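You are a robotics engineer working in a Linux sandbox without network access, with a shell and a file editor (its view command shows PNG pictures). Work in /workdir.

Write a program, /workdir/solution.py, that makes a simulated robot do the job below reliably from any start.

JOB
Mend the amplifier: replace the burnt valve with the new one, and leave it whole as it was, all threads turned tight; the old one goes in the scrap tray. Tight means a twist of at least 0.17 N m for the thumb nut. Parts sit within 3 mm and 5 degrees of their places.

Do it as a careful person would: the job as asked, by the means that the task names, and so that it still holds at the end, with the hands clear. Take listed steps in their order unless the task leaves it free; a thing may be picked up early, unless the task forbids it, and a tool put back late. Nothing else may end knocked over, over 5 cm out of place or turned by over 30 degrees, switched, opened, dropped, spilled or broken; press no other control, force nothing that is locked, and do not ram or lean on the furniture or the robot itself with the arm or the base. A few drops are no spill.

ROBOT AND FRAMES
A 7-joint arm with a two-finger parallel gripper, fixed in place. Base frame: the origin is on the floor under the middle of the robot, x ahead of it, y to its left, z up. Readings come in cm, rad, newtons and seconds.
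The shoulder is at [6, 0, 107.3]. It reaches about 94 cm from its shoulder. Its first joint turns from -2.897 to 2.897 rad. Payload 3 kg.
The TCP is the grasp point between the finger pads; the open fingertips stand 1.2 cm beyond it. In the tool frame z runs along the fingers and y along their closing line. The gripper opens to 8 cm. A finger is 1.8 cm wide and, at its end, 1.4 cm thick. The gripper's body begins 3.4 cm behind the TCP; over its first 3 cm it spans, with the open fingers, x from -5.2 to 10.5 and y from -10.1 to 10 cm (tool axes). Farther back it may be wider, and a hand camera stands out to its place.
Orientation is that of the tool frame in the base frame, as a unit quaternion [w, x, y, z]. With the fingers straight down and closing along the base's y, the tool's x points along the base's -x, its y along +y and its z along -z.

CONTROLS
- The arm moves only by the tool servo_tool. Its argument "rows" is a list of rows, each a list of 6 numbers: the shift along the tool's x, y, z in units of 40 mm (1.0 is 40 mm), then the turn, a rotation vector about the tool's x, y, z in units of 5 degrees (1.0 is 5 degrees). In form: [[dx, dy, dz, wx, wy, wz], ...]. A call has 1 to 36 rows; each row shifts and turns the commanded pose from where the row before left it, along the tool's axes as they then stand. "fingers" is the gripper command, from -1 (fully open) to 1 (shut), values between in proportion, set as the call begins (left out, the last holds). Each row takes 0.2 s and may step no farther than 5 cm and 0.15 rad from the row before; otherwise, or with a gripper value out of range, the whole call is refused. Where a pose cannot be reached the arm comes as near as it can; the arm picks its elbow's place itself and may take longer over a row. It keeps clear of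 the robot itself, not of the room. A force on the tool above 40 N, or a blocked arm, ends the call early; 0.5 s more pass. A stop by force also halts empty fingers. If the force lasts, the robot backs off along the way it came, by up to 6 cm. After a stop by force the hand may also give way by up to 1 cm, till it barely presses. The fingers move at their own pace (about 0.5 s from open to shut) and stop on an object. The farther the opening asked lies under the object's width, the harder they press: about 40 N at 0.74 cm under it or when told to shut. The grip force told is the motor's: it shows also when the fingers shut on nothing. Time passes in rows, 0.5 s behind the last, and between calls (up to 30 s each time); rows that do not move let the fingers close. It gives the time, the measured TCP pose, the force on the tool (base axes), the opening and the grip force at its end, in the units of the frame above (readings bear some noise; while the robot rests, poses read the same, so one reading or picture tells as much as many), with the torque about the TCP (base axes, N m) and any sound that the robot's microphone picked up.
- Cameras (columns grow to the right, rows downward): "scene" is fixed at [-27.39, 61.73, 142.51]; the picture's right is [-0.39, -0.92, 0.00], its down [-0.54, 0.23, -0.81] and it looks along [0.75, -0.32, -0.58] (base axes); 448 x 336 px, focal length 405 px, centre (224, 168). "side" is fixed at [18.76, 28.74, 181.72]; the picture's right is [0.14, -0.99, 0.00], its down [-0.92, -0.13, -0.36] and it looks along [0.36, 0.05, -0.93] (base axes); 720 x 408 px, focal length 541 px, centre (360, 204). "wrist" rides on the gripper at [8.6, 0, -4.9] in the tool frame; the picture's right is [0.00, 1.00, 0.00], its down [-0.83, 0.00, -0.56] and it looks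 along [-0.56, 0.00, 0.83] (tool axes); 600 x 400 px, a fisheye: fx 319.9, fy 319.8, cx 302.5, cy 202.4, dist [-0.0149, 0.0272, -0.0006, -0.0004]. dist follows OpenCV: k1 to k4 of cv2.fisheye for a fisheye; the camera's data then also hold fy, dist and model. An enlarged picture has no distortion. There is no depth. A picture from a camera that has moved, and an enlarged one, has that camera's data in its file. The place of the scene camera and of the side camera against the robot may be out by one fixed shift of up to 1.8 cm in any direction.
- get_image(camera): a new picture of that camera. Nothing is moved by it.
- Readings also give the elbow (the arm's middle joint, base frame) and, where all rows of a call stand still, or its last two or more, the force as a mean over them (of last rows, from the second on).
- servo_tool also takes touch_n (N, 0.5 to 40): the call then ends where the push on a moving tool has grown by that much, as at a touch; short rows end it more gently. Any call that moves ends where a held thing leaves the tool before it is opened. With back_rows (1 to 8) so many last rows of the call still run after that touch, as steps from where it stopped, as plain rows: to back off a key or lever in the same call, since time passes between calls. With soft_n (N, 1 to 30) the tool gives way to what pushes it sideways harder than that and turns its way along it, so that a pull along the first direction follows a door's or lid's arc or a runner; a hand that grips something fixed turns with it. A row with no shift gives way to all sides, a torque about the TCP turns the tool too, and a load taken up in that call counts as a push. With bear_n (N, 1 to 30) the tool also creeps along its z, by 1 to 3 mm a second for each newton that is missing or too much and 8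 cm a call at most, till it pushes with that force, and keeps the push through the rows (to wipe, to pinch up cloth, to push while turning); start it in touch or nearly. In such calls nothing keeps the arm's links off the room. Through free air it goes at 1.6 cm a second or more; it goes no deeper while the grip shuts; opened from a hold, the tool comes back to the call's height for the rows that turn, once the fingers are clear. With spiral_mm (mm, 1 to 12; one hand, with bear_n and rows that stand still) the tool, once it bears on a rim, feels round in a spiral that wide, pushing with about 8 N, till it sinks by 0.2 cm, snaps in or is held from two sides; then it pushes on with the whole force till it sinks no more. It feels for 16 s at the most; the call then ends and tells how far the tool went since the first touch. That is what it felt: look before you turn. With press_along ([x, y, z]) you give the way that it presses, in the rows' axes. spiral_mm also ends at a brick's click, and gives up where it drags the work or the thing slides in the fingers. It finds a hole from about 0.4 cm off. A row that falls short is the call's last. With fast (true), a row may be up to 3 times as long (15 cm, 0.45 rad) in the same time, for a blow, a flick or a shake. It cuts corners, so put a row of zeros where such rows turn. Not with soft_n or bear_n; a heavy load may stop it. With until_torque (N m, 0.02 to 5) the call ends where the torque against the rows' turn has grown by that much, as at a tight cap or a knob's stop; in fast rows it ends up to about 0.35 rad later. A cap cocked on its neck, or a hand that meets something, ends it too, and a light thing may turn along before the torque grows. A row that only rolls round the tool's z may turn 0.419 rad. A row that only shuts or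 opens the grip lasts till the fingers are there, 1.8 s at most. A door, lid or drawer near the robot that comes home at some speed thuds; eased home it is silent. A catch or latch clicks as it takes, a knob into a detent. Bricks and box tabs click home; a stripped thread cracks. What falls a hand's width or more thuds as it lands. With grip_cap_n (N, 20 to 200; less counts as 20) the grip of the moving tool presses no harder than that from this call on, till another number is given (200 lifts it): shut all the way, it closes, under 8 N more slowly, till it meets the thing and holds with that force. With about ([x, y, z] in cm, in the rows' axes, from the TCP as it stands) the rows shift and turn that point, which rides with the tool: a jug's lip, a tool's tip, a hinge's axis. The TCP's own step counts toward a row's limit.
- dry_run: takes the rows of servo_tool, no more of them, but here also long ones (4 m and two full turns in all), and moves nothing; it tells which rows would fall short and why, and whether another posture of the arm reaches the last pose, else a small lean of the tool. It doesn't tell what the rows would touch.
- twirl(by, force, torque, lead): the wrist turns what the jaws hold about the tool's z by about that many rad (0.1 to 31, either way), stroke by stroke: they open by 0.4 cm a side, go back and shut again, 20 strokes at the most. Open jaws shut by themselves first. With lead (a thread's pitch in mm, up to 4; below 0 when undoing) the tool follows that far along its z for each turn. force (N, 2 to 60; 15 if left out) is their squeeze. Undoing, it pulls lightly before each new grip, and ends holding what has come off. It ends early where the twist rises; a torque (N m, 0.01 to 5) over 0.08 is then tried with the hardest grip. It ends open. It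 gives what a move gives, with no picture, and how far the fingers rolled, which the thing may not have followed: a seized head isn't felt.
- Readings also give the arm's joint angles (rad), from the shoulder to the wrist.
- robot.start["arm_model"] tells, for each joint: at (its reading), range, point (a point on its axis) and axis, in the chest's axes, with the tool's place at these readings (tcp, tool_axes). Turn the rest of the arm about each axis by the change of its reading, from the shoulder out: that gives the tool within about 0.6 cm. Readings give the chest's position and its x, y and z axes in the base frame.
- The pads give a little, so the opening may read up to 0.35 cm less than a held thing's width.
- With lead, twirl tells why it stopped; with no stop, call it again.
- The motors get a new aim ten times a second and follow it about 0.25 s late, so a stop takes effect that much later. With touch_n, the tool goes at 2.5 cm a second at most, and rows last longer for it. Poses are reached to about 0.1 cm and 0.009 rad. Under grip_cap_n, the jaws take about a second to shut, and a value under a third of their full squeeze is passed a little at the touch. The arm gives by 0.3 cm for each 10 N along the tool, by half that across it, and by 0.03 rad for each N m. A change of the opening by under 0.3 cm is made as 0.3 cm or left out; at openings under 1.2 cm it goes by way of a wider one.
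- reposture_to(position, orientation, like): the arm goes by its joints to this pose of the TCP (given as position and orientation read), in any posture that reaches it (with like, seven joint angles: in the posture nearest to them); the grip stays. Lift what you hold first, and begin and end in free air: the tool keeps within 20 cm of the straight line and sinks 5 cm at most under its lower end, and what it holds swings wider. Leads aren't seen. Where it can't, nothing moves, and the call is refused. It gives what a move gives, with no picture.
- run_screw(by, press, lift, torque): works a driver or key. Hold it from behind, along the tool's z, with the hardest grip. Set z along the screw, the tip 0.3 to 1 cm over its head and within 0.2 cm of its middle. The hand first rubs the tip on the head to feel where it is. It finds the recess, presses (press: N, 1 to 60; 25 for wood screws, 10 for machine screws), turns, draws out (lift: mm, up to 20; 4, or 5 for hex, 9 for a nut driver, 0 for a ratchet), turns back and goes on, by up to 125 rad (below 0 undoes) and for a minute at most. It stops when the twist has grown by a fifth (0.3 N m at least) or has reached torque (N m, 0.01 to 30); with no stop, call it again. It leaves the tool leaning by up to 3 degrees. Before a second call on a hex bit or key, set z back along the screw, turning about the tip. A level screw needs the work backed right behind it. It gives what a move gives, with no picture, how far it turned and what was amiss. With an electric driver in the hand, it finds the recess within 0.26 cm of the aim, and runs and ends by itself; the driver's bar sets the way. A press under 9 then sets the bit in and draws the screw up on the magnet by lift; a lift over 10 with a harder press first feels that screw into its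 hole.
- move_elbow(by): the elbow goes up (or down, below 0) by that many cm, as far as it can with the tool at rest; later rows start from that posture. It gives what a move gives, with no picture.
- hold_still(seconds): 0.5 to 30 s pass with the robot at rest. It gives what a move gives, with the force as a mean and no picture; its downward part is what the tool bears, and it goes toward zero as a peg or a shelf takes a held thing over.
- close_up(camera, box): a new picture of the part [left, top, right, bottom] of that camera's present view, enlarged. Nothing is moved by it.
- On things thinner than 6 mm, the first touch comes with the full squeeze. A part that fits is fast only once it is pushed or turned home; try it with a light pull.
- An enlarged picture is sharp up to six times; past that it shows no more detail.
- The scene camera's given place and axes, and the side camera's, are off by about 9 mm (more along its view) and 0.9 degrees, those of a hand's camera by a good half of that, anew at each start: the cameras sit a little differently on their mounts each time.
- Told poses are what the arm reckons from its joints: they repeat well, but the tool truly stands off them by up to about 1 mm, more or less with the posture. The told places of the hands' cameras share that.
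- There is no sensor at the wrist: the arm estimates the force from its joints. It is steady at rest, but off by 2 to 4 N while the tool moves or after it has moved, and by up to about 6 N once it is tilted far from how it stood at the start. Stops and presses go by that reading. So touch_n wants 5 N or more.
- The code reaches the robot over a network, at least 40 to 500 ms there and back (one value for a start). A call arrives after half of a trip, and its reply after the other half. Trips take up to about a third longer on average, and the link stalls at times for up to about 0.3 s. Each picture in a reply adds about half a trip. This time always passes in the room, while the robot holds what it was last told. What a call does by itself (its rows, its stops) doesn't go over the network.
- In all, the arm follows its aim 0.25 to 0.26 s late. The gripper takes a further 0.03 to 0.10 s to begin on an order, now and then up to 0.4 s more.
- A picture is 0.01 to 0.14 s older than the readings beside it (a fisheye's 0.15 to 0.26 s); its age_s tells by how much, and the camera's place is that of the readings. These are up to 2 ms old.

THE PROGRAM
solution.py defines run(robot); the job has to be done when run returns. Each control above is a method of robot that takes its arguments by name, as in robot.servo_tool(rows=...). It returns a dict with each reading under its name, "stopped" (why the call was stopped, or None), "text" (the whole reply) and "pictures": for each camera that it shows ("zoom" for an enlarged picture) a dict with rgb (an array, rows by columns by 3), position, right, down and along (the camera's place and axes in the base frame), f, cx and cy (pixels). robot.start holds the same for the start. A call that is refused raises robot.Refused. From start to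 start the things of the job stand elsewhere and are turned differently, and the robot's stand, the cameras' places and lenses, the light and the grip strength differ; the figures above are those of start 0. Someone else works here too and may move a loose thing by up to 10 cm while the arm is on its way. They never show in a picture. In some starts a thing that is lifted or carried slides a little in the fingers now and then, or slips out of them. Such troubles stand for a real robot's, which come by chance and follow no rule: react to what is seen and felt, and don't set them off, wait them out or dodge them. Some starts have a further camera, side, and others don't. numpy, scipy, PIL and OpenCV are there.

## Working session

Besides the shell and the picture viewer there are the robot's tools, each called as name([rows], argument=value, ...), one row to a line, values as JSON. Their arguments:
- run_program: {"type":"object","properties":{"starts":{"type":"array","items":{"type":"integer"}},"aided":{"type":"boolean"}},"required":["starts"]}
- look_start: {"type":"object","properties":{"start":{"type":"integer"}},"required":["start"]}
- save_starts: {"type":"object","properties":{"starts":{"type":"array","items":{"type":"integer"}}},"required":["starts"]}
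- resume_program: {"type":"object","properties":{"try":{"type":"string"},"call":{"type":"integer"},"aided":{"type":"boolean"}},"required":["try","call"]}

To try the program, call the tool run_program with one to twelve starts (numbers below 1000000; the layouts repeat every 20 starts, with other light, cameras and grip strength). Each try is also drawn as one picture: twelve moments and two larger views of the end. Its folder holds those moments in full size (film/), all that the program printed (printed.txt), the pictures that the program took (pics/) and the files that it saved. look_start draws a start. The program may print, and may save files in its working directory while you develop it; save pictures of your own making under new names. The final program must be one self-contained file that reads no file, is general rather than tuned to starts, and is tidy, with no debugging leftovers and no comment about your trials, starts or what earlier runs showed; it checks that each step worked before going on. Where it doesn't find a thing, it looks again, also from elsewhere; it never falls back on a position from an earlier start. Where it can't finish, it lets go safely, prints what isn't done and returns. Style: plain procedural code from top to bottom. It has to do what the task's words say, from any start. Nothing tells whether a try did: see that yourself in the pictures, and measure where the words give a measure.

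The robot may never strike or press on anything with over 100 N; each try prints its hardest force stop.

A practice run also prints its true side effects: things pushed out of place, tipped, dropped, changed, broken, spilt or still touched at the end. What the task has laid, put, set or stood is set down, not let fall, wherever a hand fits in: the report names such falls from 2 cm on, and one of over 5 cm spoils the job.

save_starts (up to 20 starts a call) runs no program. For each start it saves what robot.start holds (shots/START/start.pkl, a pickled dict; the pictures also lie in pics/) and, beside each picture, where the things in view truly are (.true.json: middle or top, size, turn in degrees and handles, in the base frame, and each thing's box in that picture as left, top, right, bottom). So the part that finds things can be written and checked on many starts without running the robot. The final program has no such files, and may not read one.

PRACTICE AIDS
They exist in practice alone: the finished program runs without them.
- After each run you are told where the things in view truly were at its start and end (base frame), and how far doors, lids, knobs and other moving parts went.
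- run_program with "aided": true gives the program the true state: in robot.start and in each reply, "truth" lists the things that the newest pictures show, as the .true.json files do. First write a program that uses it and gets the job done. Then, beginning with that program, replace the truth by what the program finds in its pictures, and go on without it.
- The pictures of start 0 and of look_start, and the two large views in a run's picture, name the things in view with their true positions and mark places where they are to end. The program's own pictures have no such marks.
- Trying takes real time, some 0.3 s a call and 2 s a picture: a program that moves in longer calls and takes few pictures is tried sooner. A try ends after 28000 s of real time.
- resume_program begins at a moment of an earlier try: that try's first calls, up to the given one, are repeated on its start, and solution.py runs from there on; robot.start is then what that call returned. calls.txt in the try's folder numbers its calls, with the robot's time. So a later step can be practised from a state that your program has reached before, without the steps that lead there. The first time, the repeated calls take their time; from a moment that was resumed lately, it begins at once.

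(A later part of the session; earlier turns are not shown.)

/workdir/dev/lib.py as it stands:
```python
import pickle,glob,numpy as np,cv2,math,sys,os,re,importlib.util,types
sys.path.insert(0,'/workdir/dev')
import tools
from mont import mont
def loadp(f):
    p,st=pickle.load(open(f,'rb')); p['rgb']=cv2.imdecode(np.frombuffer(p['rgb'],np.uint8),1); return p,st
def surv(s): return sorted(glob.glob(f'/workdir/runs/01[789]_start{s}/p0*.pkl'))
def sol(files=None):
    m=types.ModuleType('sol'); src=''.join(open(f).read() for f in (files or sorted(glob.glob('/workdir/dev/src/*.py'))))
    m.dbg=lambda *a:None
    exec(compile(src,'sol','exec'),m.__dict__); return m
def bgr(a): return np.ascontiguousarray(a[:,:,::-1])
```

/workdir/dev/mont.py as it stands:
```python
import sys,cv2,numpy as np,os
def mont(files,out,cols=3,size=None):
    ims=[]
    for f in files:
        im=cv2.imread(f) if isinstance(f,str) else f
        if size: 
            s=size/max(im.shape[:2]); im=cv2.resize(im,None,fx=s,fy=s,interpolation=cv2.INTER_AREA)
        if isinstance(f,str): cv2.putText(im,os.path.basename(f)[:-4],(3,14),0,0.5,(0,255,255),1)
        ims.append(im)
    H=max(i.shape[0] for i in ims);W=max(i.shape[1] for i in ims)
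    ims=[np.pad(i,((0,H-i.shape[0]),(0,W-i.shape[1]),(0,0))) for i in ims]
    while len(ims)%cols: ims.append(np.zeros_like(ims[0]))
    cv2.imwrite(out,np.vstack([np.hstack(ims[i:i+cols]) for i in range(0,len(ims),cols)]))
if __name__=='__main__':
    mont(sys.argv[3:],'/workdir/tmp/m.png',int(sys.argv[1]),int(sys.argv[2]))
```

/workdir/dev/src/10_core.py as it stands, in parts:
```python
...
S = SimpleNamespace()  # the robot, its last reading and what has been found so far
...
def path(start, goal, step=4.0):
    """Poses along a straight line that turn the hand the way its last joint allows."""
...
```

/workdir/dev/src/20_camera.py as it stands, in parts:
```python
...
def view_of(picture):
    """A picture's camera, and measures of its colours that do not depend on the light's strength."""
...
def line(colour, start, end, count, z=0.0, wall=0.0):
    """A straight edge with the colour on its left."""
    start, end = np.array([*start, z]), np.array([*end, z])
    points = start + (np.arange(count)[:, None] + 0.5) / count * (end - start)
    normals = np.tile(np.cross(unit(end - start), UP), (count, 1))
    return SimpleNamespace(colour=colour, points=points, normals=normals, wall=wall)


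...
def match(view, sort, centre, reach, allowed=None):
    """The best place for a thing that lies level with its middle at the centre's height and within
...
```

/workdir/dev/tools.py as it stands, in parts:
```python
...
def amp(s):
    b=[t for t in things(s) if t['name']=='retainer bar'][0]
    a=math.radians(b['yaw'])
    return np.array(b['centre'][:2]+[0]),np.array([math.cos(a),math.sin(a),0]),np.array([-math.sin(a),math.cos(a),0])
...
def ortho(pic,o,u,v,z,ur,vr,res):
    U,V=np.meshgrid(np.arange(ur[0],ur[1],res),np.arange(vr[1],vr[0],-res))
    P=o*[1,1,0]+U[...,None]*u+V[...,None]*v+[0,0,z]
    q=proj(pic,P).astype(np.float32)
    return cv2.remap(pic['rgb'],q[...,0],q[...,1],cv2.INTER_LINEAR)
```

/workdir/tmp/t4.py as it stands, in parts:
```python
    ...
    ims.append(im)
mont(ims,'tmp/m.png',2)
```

```bash
cd /workdir && cat > dev/log.sh <<'E'
#!/bin/bash
# usage: log.sh rundir [from [to]]  compact log
d=$1; a=${2:-0}; b=${3:-99999}
awk -v a=$a -v b=$b '{ if (match($0,/^   #[0-9]+/)) { n=substr($1,2)+0 } if (n>=a && n<=b) print }' $d/log.txt | sed "s/ q\[[^]]*\]//; s/servo_ //; s/'//g; s/the force on the tool changed by as much[^[]*/TOUCH /; s/^   #/#/; s/  */ /g; s/, /,/g" | cut -c1-${W:-190}
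E
chmod +x dev/log.sh; grep -v '^   #' runs/022_start0/log.txt; dev/log.sh runs/022_start0 52 170 | grep -v hold_s | head -120
```

```text
=== step find_amplifier ()
=== step calibrate ()
camera 4 [-0.18 -0.57  0.  ] [-0.02 -0.33  0.05] rms 0.0036 origin [53.22 39.76 74.83] back 44.46
camera 6 [-0.17 -0.58  0.99] [-0.03 -0.34  0.05] rms 0.0048 origin [53.21 39.75 73.85] back 44.43
camera 8 [-0.19 -0.59  0.89] [ 0.15 -0.39 -0.43] rms 0.0144 origin [53.23 39.78 74.01] back 44.95
camera 10 [-0.19 -0.57  0.89] [ 0.17 -0.37 -0.37] rms 0.013600000000000001 origin [53.22 39.78 74.  ] back 44.92
camera 12 [-0.18 -0.61  0.91] [ 0.1  -0.4  -0.46] rms 0.013999999999999999 origin [53.22 39.78 73.98] back 45.02
camera 14 [-0.18 -0.6   0.96] [ 0.11 -0.42 -0.44] rms 0.016399999999999998 origin [53.22 39.78 73.95] back 45.01
camera 16 [-0.19 -0.61  0.96] [ 0.08 -0.38 -0.47] rms 0.016399999999999998 origin [53.22 39.78 73.96] back 45.03
camera 16 [-0.2  -0.61  0.92] [ 0.09 -0.35 -0.47] rms 0.018000000000000002 origin [53.22 39.78 73.99] back 45.03
=== step survey ()
survey tray [26.1 -1.2  1.5] 0.74
survey holder [-24.9  -3.5   1.1] 0.67
survey new valve [-35.   -3.9   1.5] 0.81
clutter 504 table [[50.0, 16.0], [-51.0, 16.0], [-53.0, 14.0], [-68.0, -5.0], [-68.0, -19.0], [-66.0, -21.0], [-2.0, -35.0], [49.0, -35.0], [52.0, -32.0], [52.0, 14.0]]
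=== step feel_studs ()
stud -1 [-9.189e+00  1.000e-03  1.620e+01]
stud -1 [-9.191  0.038 16.2  ]
stud -1 [-9.181  0.038 16.2  ]
stud 1 [ 9.212e+00 -3.000e-03  1.620e+01]
stud 1 [9.213e+00 2.000e-03 1.620e+01]
stud 1 [9.209e+00 3.000e-03 1.620e+01]
studs apart 18.39040015511146 [53.24336396 39.78497928 73.98775361] 44.92429481105697
=== step take_nut_off (-1,)
park left nut [ 10.  -19.    1.4]
!!! mishap the left nut did not come to rest where it should
=== step take_nut_off (-1,)
park left nut [  9.9 -19.    1.4]
!!! mishap the left nut did not come to rest where it should
=== step take_nut_off (-1,)
park left nut [  9.9 -19.    1.4]
=== step take_nut_off (1,)
!!! mishap the right nut does not come off
=== step take_nut_off (1,)
!!! mishap the right nut does not come off
=== step take_nut_off (1,)
!!! mishap the fingers met something on their way down
=== step take_nut_off (1,)
!!! mishap the fingers met something on their way down
#52 92s {rows: 1,fingers: -0.12} -> [-37.94,-9.98,29.92] F[-0.2,-1.8,0.0] Mz-0.01 w4.49 g0 [fingers<feel_studs<carry_out]
#53 94s {rows: 1,fingers: -0.12} -> [-37.94,-9.98,29.92] F[-0.2,-1.8,0.0] Mz-0.01 w4.49 g0 [fingers<reach_for<feel_studs]
#54 97s {rows: 11} -> [-9.15,-0.01,29.92] F[-0.4,-0.3,-0.1] Mz0.02 w4.49 g0 [go<travel<reach_for]
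#55 99s {rows: 5} -> [-9.11,-0.01,20.76] F[0.7,-0.7,0.0] Mz0.06 w4.49 g0 [go<travel<reach_for]
#56 103s {rows: 15,touch_n: 6} -> [-9.16,0.04,16.24] F[0.8,-0.2,2.3] Mz0.23 w4.49 g0 [feel<reach_for<feel_studs]
#57 105s {rows: 1,fingers: 1.0} -> [-9.2,0.03,16.25] F[-0.8,0.0,2.7] Mz0.22 w2.38 g40 [fingers<grip<feel_studs]
stud -1 [-9.189e+00 1.000e-03 1.620e+01]
#59 108s {rows: 1,fingers: -0.12} -> [-9.07,-0.04,16.27] F[0.7,0.8,1.3] Mz0.19 w4.49 g0 [fingers<feel_studs<carry_out]
#60 112s {rows: 12} -> [-9.12,0.01,16.28] F[1.3,-0.1,-0.6] Mz0.05 w4.49 g0 [go<feel_studs<carry_out]
#61 113s {rows: 1,fingers: 1.0} -> [-9.13,0.04,16.28] F[1.4,0.3,-0.7] Mz0.08 w2.38 g40 [fingers<grip<feel_studs]
stud -1 [-9.191 0.038 16.2 ]
#63 116s {rows: 1,fingers: -0.12} -> [-9.13,0.03,16.28] F[1.3,0.1,-0.8] Mz0.05 w4.49 g0 [fingers<feel_studs<carry_out]
#64 119s {rows: 12} -> [-9.05,0.03,16.28] F[0.4,0.3,0.8] Mz-0.03 w4.49 g0 [go<feel_studs<carry_out]
#65 121s {rows: 1,fingers: 1.0} -> [-9.18,-0.02,16.25] F[-1.5,1.6,0.3] Mz-0.06 w2.38 g40 [fingers<grip<feel_studs]
stud -1 [-9.181 0.038 16.2 ]
#67 124s {rows: 1,fingers: -0.12} -> [-9.12,-0.02,16.25] F[0.0,0.2,0.6] Mz-0.08 w4.49 g0 [fingers<feel_studs<carry_out]
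#68 125s {rows: 2} -> [-9.11,-0.0,19.29] F[1.1,1.1,-0.1] Mz0.06 w4.49 g0 [go<rise<feel_studs]
#69 126s {rows: 1,fingers: -0.12} -> [-9.11,0.01,19.26] F[1.0,1.0,-0.3] Mz0.06 w4.49 g0 [fingers<feel_studs<carry_out]
#70 128s {rows: 1,fingers: -0.12} -> [-9.11,0.01,19.27] F[1.1,1.0,-0.2] Mz0.06 w4.49 g0 [fingers<reach_for<feel_studs]
#71 129s {rows: 1} -> [-9.09,0.01,20.8] F[1.9,0.3,-1.5] Mz0.06 w4.49 g0 [go<travel<reach_for]
#72 131s {rows: 7} -> [9.23,-0.01,20.8] F[0.4,0.8,1.1] Mz0.11 w4.49 g0 [go<travel<reach_for]
#73 135s {rows: 15,touch_n: 6} -> [9.25,-0.02,16.29] F[0.5,-0.8,1.7] Mz0.06 w4.49 g0 [feel<reach_for<feel_studs]
#74 137s {rows: 1,fingers: 1.0} -> [9.21,-0.02,16.31] F[0.6,-1.2,1.4] Mz0.04 w2.35 g40 [fingers<grip<feel_studs]
stud 1 [ 9.212e+00 -3.000e-03 1.620e+01]
#76 140s {rows: 1,fingers: -0.12} -> [9.2,-0.01,16.32] F[0.9,-1.1,1.4] Mz0.05 w4.44 g0 [fingers<feel_studs<carry_out]
#77 144s {rows: 12} -> [9.17,0.03,16.29] F[-0.3,0.1,0.0] Mz-0.08 w4.44 g0 [go<feel_studs<carry_out]
#78 146s {rows: 1,fingers: 1.0} -> [9.21,0.0,16.31] F[0.7,0.6,0.3] Mz-0.01 w2.35 g41 [fingers<grip<feel_studs]
stud 1 [9.213e+00 2.000e-03 1.620e+01]
#80 149s {rows: 1,fingers: -0.12} -> [9.21,-0.0,16.3] F[0.0,-0.1,0.3] Mz-0.05 w4.44 g0 [fingers<feel_studs<carry_out]
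#81 152s {rows: 12} -> [9.25,-0.06,16.32] F[0.3,-0.1,-0.8] Mz0.09 w4.44 g0 [go<feel_studs<carry_out]
#82 154s {rows: 1,fingers: 1.0} -> [9.21,-0.0,16.33] F[-0.3,0.9,-0.3] Mz0.07 w2.35 g40 [fingers<grip<feel_studs]
stud 1 [9.209e+00 3.000e-03 1.620e+01]
#84 157s {rows: 1,fingers: -0.12} -> [9.21,-0.0,16.33] F[0.4,-0.2,-0.5] Mz0.06 w4.44 g0 [fingers<feel_studs<carry_out]
#85 158s {rows: 2} -> [9.19,0.02,19.29] F[1.2,-0.5,0.0] Mz-0.02 w4.44 g0 [go<rise<feel_studs]
studs apart 18.39040015511146 [53.24336396 39.78497928 73.98775361] 44.92429481105697
=== step take_nut_off (-1,)
#86 160s {rows: 1,fingers: 0.0} -> [9.21,0.04,19.32] F[1.0,-0.4,0.0] Mz-0.01 w3.94 g0 [fingers<reach_for<take_nut_off]
#87 161s {rows: 1} -> [9.24,0.01,20.81] F[0.1,0.3,0.2] Mz-0.02 w3.94 g0 [go<travel<reach_for]
#88 163s {rows: 8} -> [-9.19,-0.0,20.8] F[1.6,-1.2,-0.5] Mz0.01 w3.94 g0 [go<travel<reach_for]
#89 167s {rows: 15,touch_n: 6} -> [-9.22,0.01,16.31] F[0.4,-1.0,0.9] Mz0.06 w3.94 g0 [feel<reach_for<take_nut_off]
#90 231s twirl {by: -31,force: 20,lead: -1.0} -> [-9.18,-0.05,16.63] F[0.9,0.4,-0.2] Mz0.00 w3.77 g0 [twirl<take_nut_off<carry_out]
#91 304s twirl {by: -31,force: 20,lead: -1.0} -> [-9.23,-0.03,16.97] F[1.8,0.7,0.3] Mz0.07 w3.77 g0 [twirl<take_nut_off<carry_out]
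#92 334s twirl {by: -31,force: 20,lead: -1.0} -> [-9.28,-0.04,17.64] F[-0.2,0.5,-1.1] Mz0.03 w2.38 g19 it has come off its thread and is still held [twirl<take_nut_off<carry_out]
#93 336s {rows: 1,fingers: 1.0} -> [-9.28,-0.04,17.62] F[-0.2,0.5,-1.2] Mz0.04 w2.35 g39 [fingers<grip<take_nut_off]
#94 337s {rows: 2} -> [-9.25,-0.05,20.1] F[-0.2,-1.3,-1.2] Mz-0.01 w2.35 g39 [go<rise<take_nut_off]
park left nut [ 10. -19. 1.4]
#95 340s {rows: 10} -> [0.92,-10.22,20.2] F[0.9,-0.2,0.5] Mz0.04 w2.35 g39 [go<travel<set_down]
#96 341s {rows: 11} -> [0.98,-10.48,19.81] F[1.7,0.1,0.7] Mz0.02 w2.35 g39 [go<travel<set_down]
#98 get_image {camera: wrist} [look<set_down<park]
#99 348s {rows: 36,touch_n: 6} -> [1.76,-11.35,17.66] F[1.1,0.4,1.3] Mz0.05 w2.35 g39 [feel<set_down<park]
#100 353s {rows: 36,touch_n: 6} -> [2.49,-12.33,15.45] F[0.3,-1.0,0.9] Mz-0.01 w2.35 g39 [feel<set_down<park]
#101 357s {rows: 36,touch_n: 6} -> [3.17,-13.25,13.43] F[2.2,-1.3,-0.3] Mz0.05 w2.35 g39 [feel<set_down<park]
#102 366s {rows: 36,touch_n: 6} -> [5.52,-15.02,9.21] F[1.7,-0.2,1.0] Mz0.05 w2.35 g39 [feel<set_down<park]
#103 368s {rows: 8,touch_n: 6} -> [6.14,-15.33,8.55] F[0.3,-0.6,0.2] Mz-0.01 w2.35 g39 [feel<set_down<park]
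!!! mishap the left nut did not come to rest where it should
#104 370s {rows: 3} -> [6.29,-15.31,11.58] F[1.0,-1.4,-1.3] Mz-0.07 w2.35 g39 [carry_out]
=== step take_nut_off (-1,)
park left nut [ 9.9 -19. 1.4]
#105 372s {rows: 4} -> [6.29,-15.31,11.57] F[1.0,-1.4,-1.3] Mz-0.07 w2.35 g39 [go<travel<set_down]
#106 373s {rows: 5} -> [6.43,-15.32,11.47] F[0.6,-0.1,-0.4] Mz-0.04 w2.35 g39 [go<travel<set_down]
#108 get_image {camera: wrist} [look<set_down<park]
#109 380s {rows: 36,touch_n: 6} -> [7.33,-16.1,8.98] F[1.3,-1.0,0.5] Mz0.01 w2.35 g39 [feel<set_down<park]
#110 388s {rows: 36,touch_n: 6} -> [8.7,-17.78,3.94] F[0.2,-0.4,0.3] Mz0.02 w2.35 g39 [feel<set_down<park]
#111 391s {rows: 8,touch_n: 6} -> [9.03,-18.15,2.84] F[-0.1,-1.4,0.5] Mz0.00 w2.35 g39 [feel<set_down<park]
!!! mishap the left nut did not come to rest where it should
#112 392s {rows: 3} -> [9.21,-18.1,4.4] F[-0.3,-0.9,-0.7] Mz0.04 w2.35 g40 [carry_out]
=== step take_nut_off (-1,)
park left nut [ 9.9 -19. 1.4]
#113 394s {rows: 1} -> [9.36,-18.01,5.37] F[0.3,-0.9,-1.4] Mz0.07 w2.35 g39 [go<travel<set_down]
#114 395s {rows: 4} -> [9.37,-18.01,5.36] F[0.2,-0.9,-1.4] Mz0.08 w2.35 g39 [go<travel<set_down]
#115 396s {rows: 4} -> [9.37,-18.01,5.36] F[0.2,-1.0,-1.4] Mz0.08 w2.35 g38 [go<travel<set_down]
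#117 get_image {camera: wrist} [look<set_down<park]
#118 405s {rows: 32,touch_n: 6} -> [9.7,-18.87,1.65] F[0.4,0.2,1.1] Mz0.07 w2.35 g39 stopped in row 28: TOUCH [feel<set_down<park]
#119 407s {rows: 7,touch_n: 6} -> [9.7,-18.87,1.65] F[0.2,-0.1,1.1] Mz0.06 w2.35 g39 stopped in row 3: TOUCH [feel<set_down<park]
#120 408s {rows: 1,fingers: 0.04} -> [9.7,-18.87,1.65] F[0.4,0.2,0.7] Mz0.06 w3.86 g0 [fingers<release<set_down]
#121 410s {rows: 3} -> [9.66,-18.86,5.25] F[0.7,0.0,-1.0] Mz-0.03 w3.86 g0 [go<rise<set_down]
=== step take_nut_off (1,)
#122 411s {rows: 1,fingers: 0.0} -> [9.67,-18.86,5.25] F[0.7,-0.1,-1.0] Mz-0.03 w3.86 g0 [fingers<reach_for<take_nut_off]
#123 412s {rows: 7} -> [9.77,-18.8,5.87] F[1.5,-0.5,-0.3] Mz0.02 w3.86 g0 [go<travel<reach_for]
#124 414s {rows: 19} -> [9.76,-18.8,5.86] F[1.4,-0.3,-0.3] Mz0.02 w3.86 g0 [go<travel<reach_for]
#125 420s {rows: 36,touch_n: 6} -> [10.12,-13.37,9.22] F[0.9,-1.0,-1.9] Mz0.00 w3.86 g0 [feel<reach_for<take_nut_off]
#126 422s {rows: 36,touch_n: 6} -> [10.28,-12.01,9.99] F[-0.1,0.3,-0.4] Mz0.05 w3.86 g0 [feel<reach_for<take_nut_off]
#127 425s twirl {by: -31,force: 20,lead: -1.0} -> [10.28,-12.01,10.03] F[0.6,-0.2,-0.4] Mz0.08 w0.00 g31 the jaws are shut,and hold nothing [twirl<take_nut_off<carry_out]
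#128 428s twirl {by: -31,force: 20,lead: -1.0} -> [10.28,-12.01,10.04] F[0.7,-0.3,-0.4] Mz0.09 w0.00 g31 the jaws are shut,and hold nothing [twirl<take_nut_off<carry_out]
#129 430s twirl {by: -31,force: 20,lead: -1.0} -> [10.28,-12.01,10.03] F[0.6,-0.2,-0.4] Mz0.08 w0.00 g31 the jaws are shut,and hold nothing [twirl<take_nut_off<carry_out]
#130 433s twirl {by: -31,force: 20,lead: -1.0} -> [10.28,-12.01,10.03] F[0.7,-0.2,-0.4] Mz0.08 w0.00 g31 the jaws are shut,and hold nothing [twirl<take_nut_off<carry_out]
#131 436s twirl {by: -31,force: 20,lead: -1.0} -> [10.28,-12.01,10.03] F[0.7,-0.3,-0.4] Mz0.08 w0.00 g31 the jaws are shut,and hold nothing [twirl<take_nut_off<carry_out]
#132 438s twirl {by: -31,force: 20,lead: -1.0} -> [10.28,-12.01,10.04] F[0.7,-0.2,-0.5] Mz0.08 w0.00 g31 the jaws are shut,and hold nothing [twirl<take_nut_off<carry_out]
!!! mishap the right nut does not come off
#133 439s {rows: 1,fingers: -0.12} -> [10.28,-12.01,10.03] F[0.7,-0.3,-0.4] Mz0.09 w4.47 g0 [fingers<carry_out]
#134 441s {rows: 3} -> [10.48,-12.02,12.07] F[0.0,0.6,-1.3] Mz0.06 w4.47 g0 [carry_out]
=== step take_nut_off (1,)
#135 442s {rows: 1,fingers: 0.0} -> [10.47,-12.01,12.07] F[0.0,0.6,-1.3] Mz0.06 w3.97 g0 [fingers<reach_for<take_nut_off]
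#136 444s {rows: 3} -> [10.43,-12.03,17.52] F[1.0,0.0,-0.9] Mz-0.02 w3.97 g0 [go<travel<reach_for]
#137 446s {rows: 20} -> [10.43,-12.03,17.52] F[1.1,-0.2,-0.9] Mz0.00 w3.97 g0 [go<travel<reach_for]
#138 447s {rows: 20} -> [10.43,-12.03,17.52] F[1.1,-0.2,-0.9] Mz-0.01 w3.97 g0 [go<travel<reach_for]
#139 452s {rows: 36,touch_n: 6} -> [10.11,-6.71,14.17] F[0.6,-0.2,1.2] Mz0.03 w3.97 g0 [feel<reach_for<take_nut_off]
#140 455s {rows: 12,touch_n: 6} -> [10.12,-5.24,13.33] F[1.2,-0.8,0.5] Mz0.00 w3.97 g0 [feel<reach_for<take_nut_off]
#141 459s twirl {by: -31,force: 20,lead: -1.0} -> [10.12,-5.25,13.32] F[1.1,-0.8,0.4] Mz0.00 w0.00 g14 the jaws are shut,and hold nothing [twirl<take_nut_off<carry_out]
#142 462s twirl {by: -31,force: 20,lead: -1.0} -> [10.12,-5.25,13.33] F[1.1,-0.8,0.5] Mz0.00 w0.00 g15 the jaws are shut,and hold nothing [twirl<take_nut_off<carry_out]
#143 464s twirl {by: -31,force: 20,lead: -1.0} -> [10.12,-5.25,13.32] F[1.1,-0.9,0.4] Mz0.00 w0.00 g14 the jaws are shut,and hold nothing [twirl<take_nut_off<carry_out]
#144 466s twirl {by: -31,force: 20,lead: -1.0} -> [10.12,-5.25,13.33] F[1.1,-0.9,0.4] Mz0.01 w0.00 g14 the jaws are shut,and hold nothing [twirl<take_nut_off<carry_out]
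#145 469s twirl {by: -31,force: 20,lead: -1.0} -> [10.12,-5.25,13.32] F[1.1,-0.9,0.5] Mz0.01 w0.00 g14 the jaws are shut,and hold nothing [twirl<take_nut_off<carry_out]
#146 472s twirl {by: -31,force: 20,lead: -1.0} -> [10.12,-5.25,13.32] F[1.1,-0.9,0.4] Mz0.01 w0.00 g14 the jaws are shut,and hold nothing [twirl<take_nut_off<carry_out]
!!! mishap the right nut does not come off
#147 473s {rows: 1,fingers: -0.12} -> [10.12,-5.25,13.32] F[1.1,-0.9,0.4] Mz0.01 w4.47 g0 [fingers<carry_out]
#148 475s {rows: 3} -> [9.98,-5.23,16.28] F[1.5,0.3,0.2] Mz0.13 w4.47 g0 [carry_out]
=== step take_nut_off (1,)
#149 477s {rows: 1,fingers: 0.0} -> [9.96,-5.23,16.27] F[1.5,0.4,0.4] Mz0.13 w3.97 g0 [fingers<reach_for<take_nut_off]
#150 478s {rows: 2} -> [10.17,-5.29,19.33] F[2.4,-0.3,0.8] Mz0.11 w3.97 g0 [go<travel<reach_for]
#151 480s {rows: 20} -> [10.13,-5.28,19.3] F[2.1,-0.3,0.9] Mz0.11 w3.97 g0 [go<travel<reach_for]
#152 481s {rows: 20} -> [10.13,-5.28,19.3] F[2.2,-0.3,0.9] Mz0.11 w3.97 g0 [go<travel<reach_for]
#153 485s {rows: 27,touch_n: 6} -> [9.98,-2.78,16.2] F[-0.2,-0.3,0.9] Mz0.07 w3.97 g0 stopped in row 15: TOUCH [feel<reach_for<take_nut_off]
#154 487s {rows: 14,touch_n: 6} -> [9.98,-2.7,16.16] F[1.4,-0.5,0.0] Mz0.02 w3.97 g0 stopped in row 2: TOUCH [feel<reach_for<take_nut_off]
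!!! mishap the fingers met something on their way down
#155 488s {rows: 1,fingers: -0.12} -> [9.97,-2.71,16.16] F[0.7,0.2,0.3] Mz0.04 w4.47 g0 [fingers<carry_out]
#156 490s {rows: 3} -> [10.27,-2.82,18.26] F[-0.6,0.1,-0.6] Mz-0.02 w4.47 g0 [carry_out]
=== step take_nut_off (1,)
#157 493s {rows: 1,fingers: 0.0} -> [10.07,-2.78,18.31] F[0.6,-0.7,-0.5] Mz-0.05 w3.97 g0 [fingers<reach_for<take_nut_off]
#158 494s {rows: 1} -> [9.98,-2.83,19.72] F[0.4,1.1,0.1] Mz-0.06 w3.97 g0 [go<travel<reach_for]
```

```bash
cd /workdir && grep -E '^   #(9[0-9]|10[0-5]|12[3-5]) ' runs/022_start0/log.txt | sed 's/ F\[.*g[0-9]* q/ q/' | cut -c1-170; sed -n '95,100p' runs/022_start0/calls.txt | cut -c1-300; python3 -c "
import sys; sys.path.insert(0,'dev')
from lib import *
p,st=loadp('runs/022_start0/p098.pkl'); print(st['reading']['text']); print(st['joint_low'],st['joint_high'])"
```

```text
   #90 231s twirl {'by': -31, 'force': 20, 'lead': -1.0} -> [-9.18, -0.05, 16.63] q[-0.08, 0.72, 1.03, 1.92, -0.76, 0.96, -3.45]   [twirl<take_nut_off<carry_out]
   #91 304s twirl {'by': -31, 'force': 20, 'lead': -1.0} -> [-9.23, -0.03, 16.97] q[-0.04, 0.68, 1.0, 1.91, -0.72, 0.96, -3.48]   [twirl<take_nut_off<carry_out]
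   #92 334s twirl {'by': -31, 'force': 20, 'lead': -1.0} -> [-9.28, -0.04, 17.64] q[-0.04, 0.66, 1.0, 1.91, -0.7, 0.96, -3.49] it has come off its thread and is still hel
   #93 336s servo_ {'rows': 1, 'fingers': 1.0} -> [-9.28, -0.04, 17.62] q[-0.04, 0.66, 1.0, 1.91, -0.7, 0.96, -3.49]   [fingers<grip<take_nut_off]
   #94 337s servo_ {'rows': 2} -> [-9.25, -0.05, 20.1] q[-0.07, 0.63, 1.04, 1.9, -0.66, 1.0, -3.51]   [go<rise<take_nut_off]
   #95 340s servo_ {'rows': 10} -> [0.92, -10.22, 20.2] q[-0.66, 1.72, 1.8, 2.2, -1.57, 1.86, -3.64]   [go<travel<set_down]
   #96 341s servo_ {'rows': 11} -> [0.98, -10.48, 19.81] q[-0.67, 1.72, 1.79, 2.21, -1.58, 1.85, -3.64]   [go<travel<set_down]
   #97 343s hold_s {'seconds': 0.5} -> [0.97, -10.48, 19.82] q[-0.67, 1.72, 1.79, 2.21, -1.58, 1.85, -3.64]   [rest<look<set_down]
   #98 get_image {'camera': 'wrist'} [look<set_down<park]
   #99 348s servo_ {'rows': 36, 'touch_n': 6} -> [1.76, -11.35, 17.66] q[-0.72, 1.74, 1.74, 2.25, -1.61, 1.82, -3.65]   [feel<set_down<park]
   #100 353s servo_ {'rows': 36, 'touch_n': 6} -> [2.49, -12.33, 15.45] q[-0.78, 1.72, 1.69, 2.29, -1.63, 1.78, -3.64]   [feel<set_down<park]
   #101 357s servo_ {'rows': 36, 'touch_n': 6} -> [3.17, -13.25, 13.43] q[-0.82, 1.72, 1.64, 2.31, -1.66, 1.74, -3.65]   [feel<set_down<park]
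   #102 366s servo_ {'rows': 36, 'touch_n': 6} -> [5.52, -15.02, 9.21] q[-0.9, 1.41, 1.45, 2.35, -1.57, 1.39, -3.65]   [feel<set_down<park]
   #103 368s servo_ {'rows': 8, 'touch_n': 6} -> [6.14, -15.33, 8.55] q[-0.89, 1.28, 1.4, 2.36, -1.52, 1.26, -3.64]   [feel<set_down<park]
   #104 370s servo_ {'rows': 3} -> [6.29, -15.31, 11.58] q[-0.93, 1.37, 1.5, 2.37, -1.52, 1.4, -3.64]   [carry_out]
   #105 372s servo_ {'rows': 4} -> [6.29, -15.31, 11.57] q[-0.93, 1.37, 1.5, 2.37, -1.52, 1.4, -3.64]   [go<travel<set_down]
   #123 412s servo_ {'rows': 7} -> [9.77, -18.8, 5.87] q[-0.98, 1.14, 1.29, 2.43, -1.54, 1.08, -3.64]   [go<travel<reach_for]
   #124 414s servo_ {'rows': 19} -> [9.76, -18.8, 5.86] q[-0.98, 1.14, 1.29, 2.43, -1.54, 1.08, -3.64]   [go<travel<reach_for]
   #125 420s servo_ {'rows': 36, 'touch_n': 6} -> [10.12, -13.37, 9.22] q[-0.9, 1.27, 1.4, 2.29, -1.53, 1.25, -3.64]   [feel<reach_for<take_nut_off]
95 340.2 s servo_tool
96 341.4 s servo_tool
97 342.9 s hold_still
98 343.5 s get_image
99 348.4 s servo_tool
100 353.0 s servo_tool
t: 342.9
position: [46.51, 31.7, 93.81]
orientation: [0.009, 0.534, 0.846, -0.002]
ft_force: [1.6, 0.3, 0.7]
mean force: [1.59, 0.22, 0.71]
moment: [0.08, 0.21, 0.01]
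gripper_width: 2.35
grip_force: 38.6
joint angles: [-0.672, 1.724, 1.794, 2.208, -1.576, 1.854, -3.641]
elbow: [35.69, -13.3, 104.31]
chest position: [0.02, 0.01, 107.33]
chest axes: [[1.0, 0.0, 0.0], [0.0, 1.0, 0.0], [0.0, 0.0, 1.0]]
[-2.86234 -1.72788 -2.86234  0.10472 -2.86234 -0.57596 -3.64774] [2.86234 1.72788 2.86234 3.03687 2.86234 3.12414 2.07694]
```

```bash
cd /workdir && grep get_image runs/022_start0/log.txt | head -20 && cat > tmp/t7.py <<'E'
import sys; sys.path.insert(0,'dev')
from lib import *
m=sol(); globals().update({k:v for k,v in vars(m).items() if not k.startswith('__')})
fs=[f for f in sorted(glob.glob(sys.argv[1]+'/p*.pkl')) if 'survey' in loadp(f)[1]['who']]
ims=[];ms=[]
for f in fs[1:]:
    p,st=loadp(f); vars(S).update(st); v=view_of(p); ims.append(bgr(p['rgb'])); ms.append(np.repeat((v.colours['wood']*255).astype(np.uint8)[...,None],3,2))
print(S.wood)
mont(ims+ms,'tmp/m.png',4,400)
E
python3 tmp/t7.py runs/022_start0
```

```text
   #4 get_image {'camera': 'wrist'} [look<find_amplifier<carry_out]
   #7 get_image {'camera': 'wrist'} [look<calibrate<carry_out]
   #10 get_image {'camera': 'wrist'} [look<calibrate<carry_out]
   #13 get_image {'camera': 'wrist'} [look<calibrate<carry_out]
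   #16 get_image {'camera': 'wrist'} [look<calibrate<carry_out]
   #19 get_image {'camera': 'wrist'} [look<calibrate<carry_out]
   #22 get_image {'camera': 'wrist'} [look<calibrate<carry_out]
   #25 get_image {'camera': 'wrist'} [look<calibrate<carry_out]
   #28 get_image {'camera': 'wrist'} [look<calibrate<carry_out]
   #38 get_image {'camera': 'wrist'} [look<survey<carry_out]
   #40 get_image {'camera': 'wrist'} [look<survey<carry_out]
   #42 get_image {'camera': 'wrist'} [look<survey<carry_out]
   #45 get_image {'camera': 'wrist'} [look<survey<carry_out]
   #48 get_image {'camera': 'wrist'} [look<survey<carry_out]
   #51 get_image {'camera': 'wrist'} [look<survey<carry_out]
   #98 get_image {'camera': 'wrist'} [look<set_down<park]
   #108 get_image {'camera': 'wrist'} [look<set_down<park]
   #117 get_image {'camera': 'wrist'} [look<set_down<park]
[np.float32(0.19830352), np.float32(-0.39319557)]
```

View /workdir/tmp/m.png

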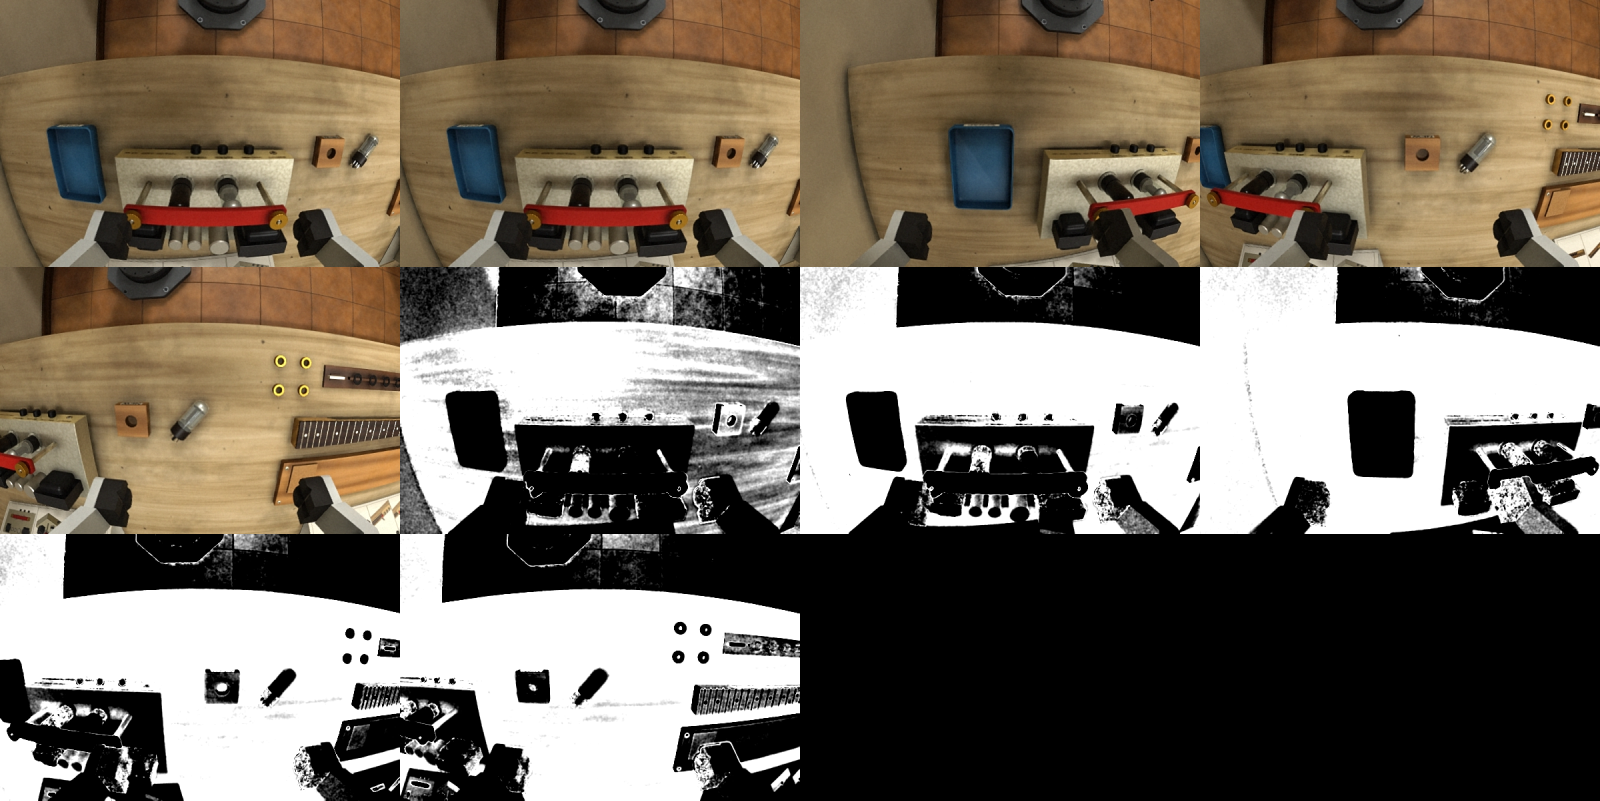

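```bash
cd /workdir && cat > tmp/t8.py <<'E'
import sys; sys.path.insert(0,'dev')
from lib import *
ims=[]
for s in range(20):
    o,u,v=tools.amp(s); p,st=loadp(surv(s)[7])
    for k in ('position','right','down','along'): p[k]=np.array(p[k],float)
    im=bgr(tools.ortho(p,o,u,v,74,(10,52),(-32,16),0.16))
    for uu in (38,42): x=int((uu-10)/.16); cv2.line(im,(x,0),(x,12),(0,255,0),1)
    y=int((16+21)/.16); cv2.line(im,(0,y),(15,y),(0,255,0),1)
    cv2.putText(im,str(s),(3,14),0,0.5,(0,255,255),1); ims.append(im)
mont(ims,'tmp/m.png',7)
E
python3 tmp/t8.py
```

```text
(no output)
```

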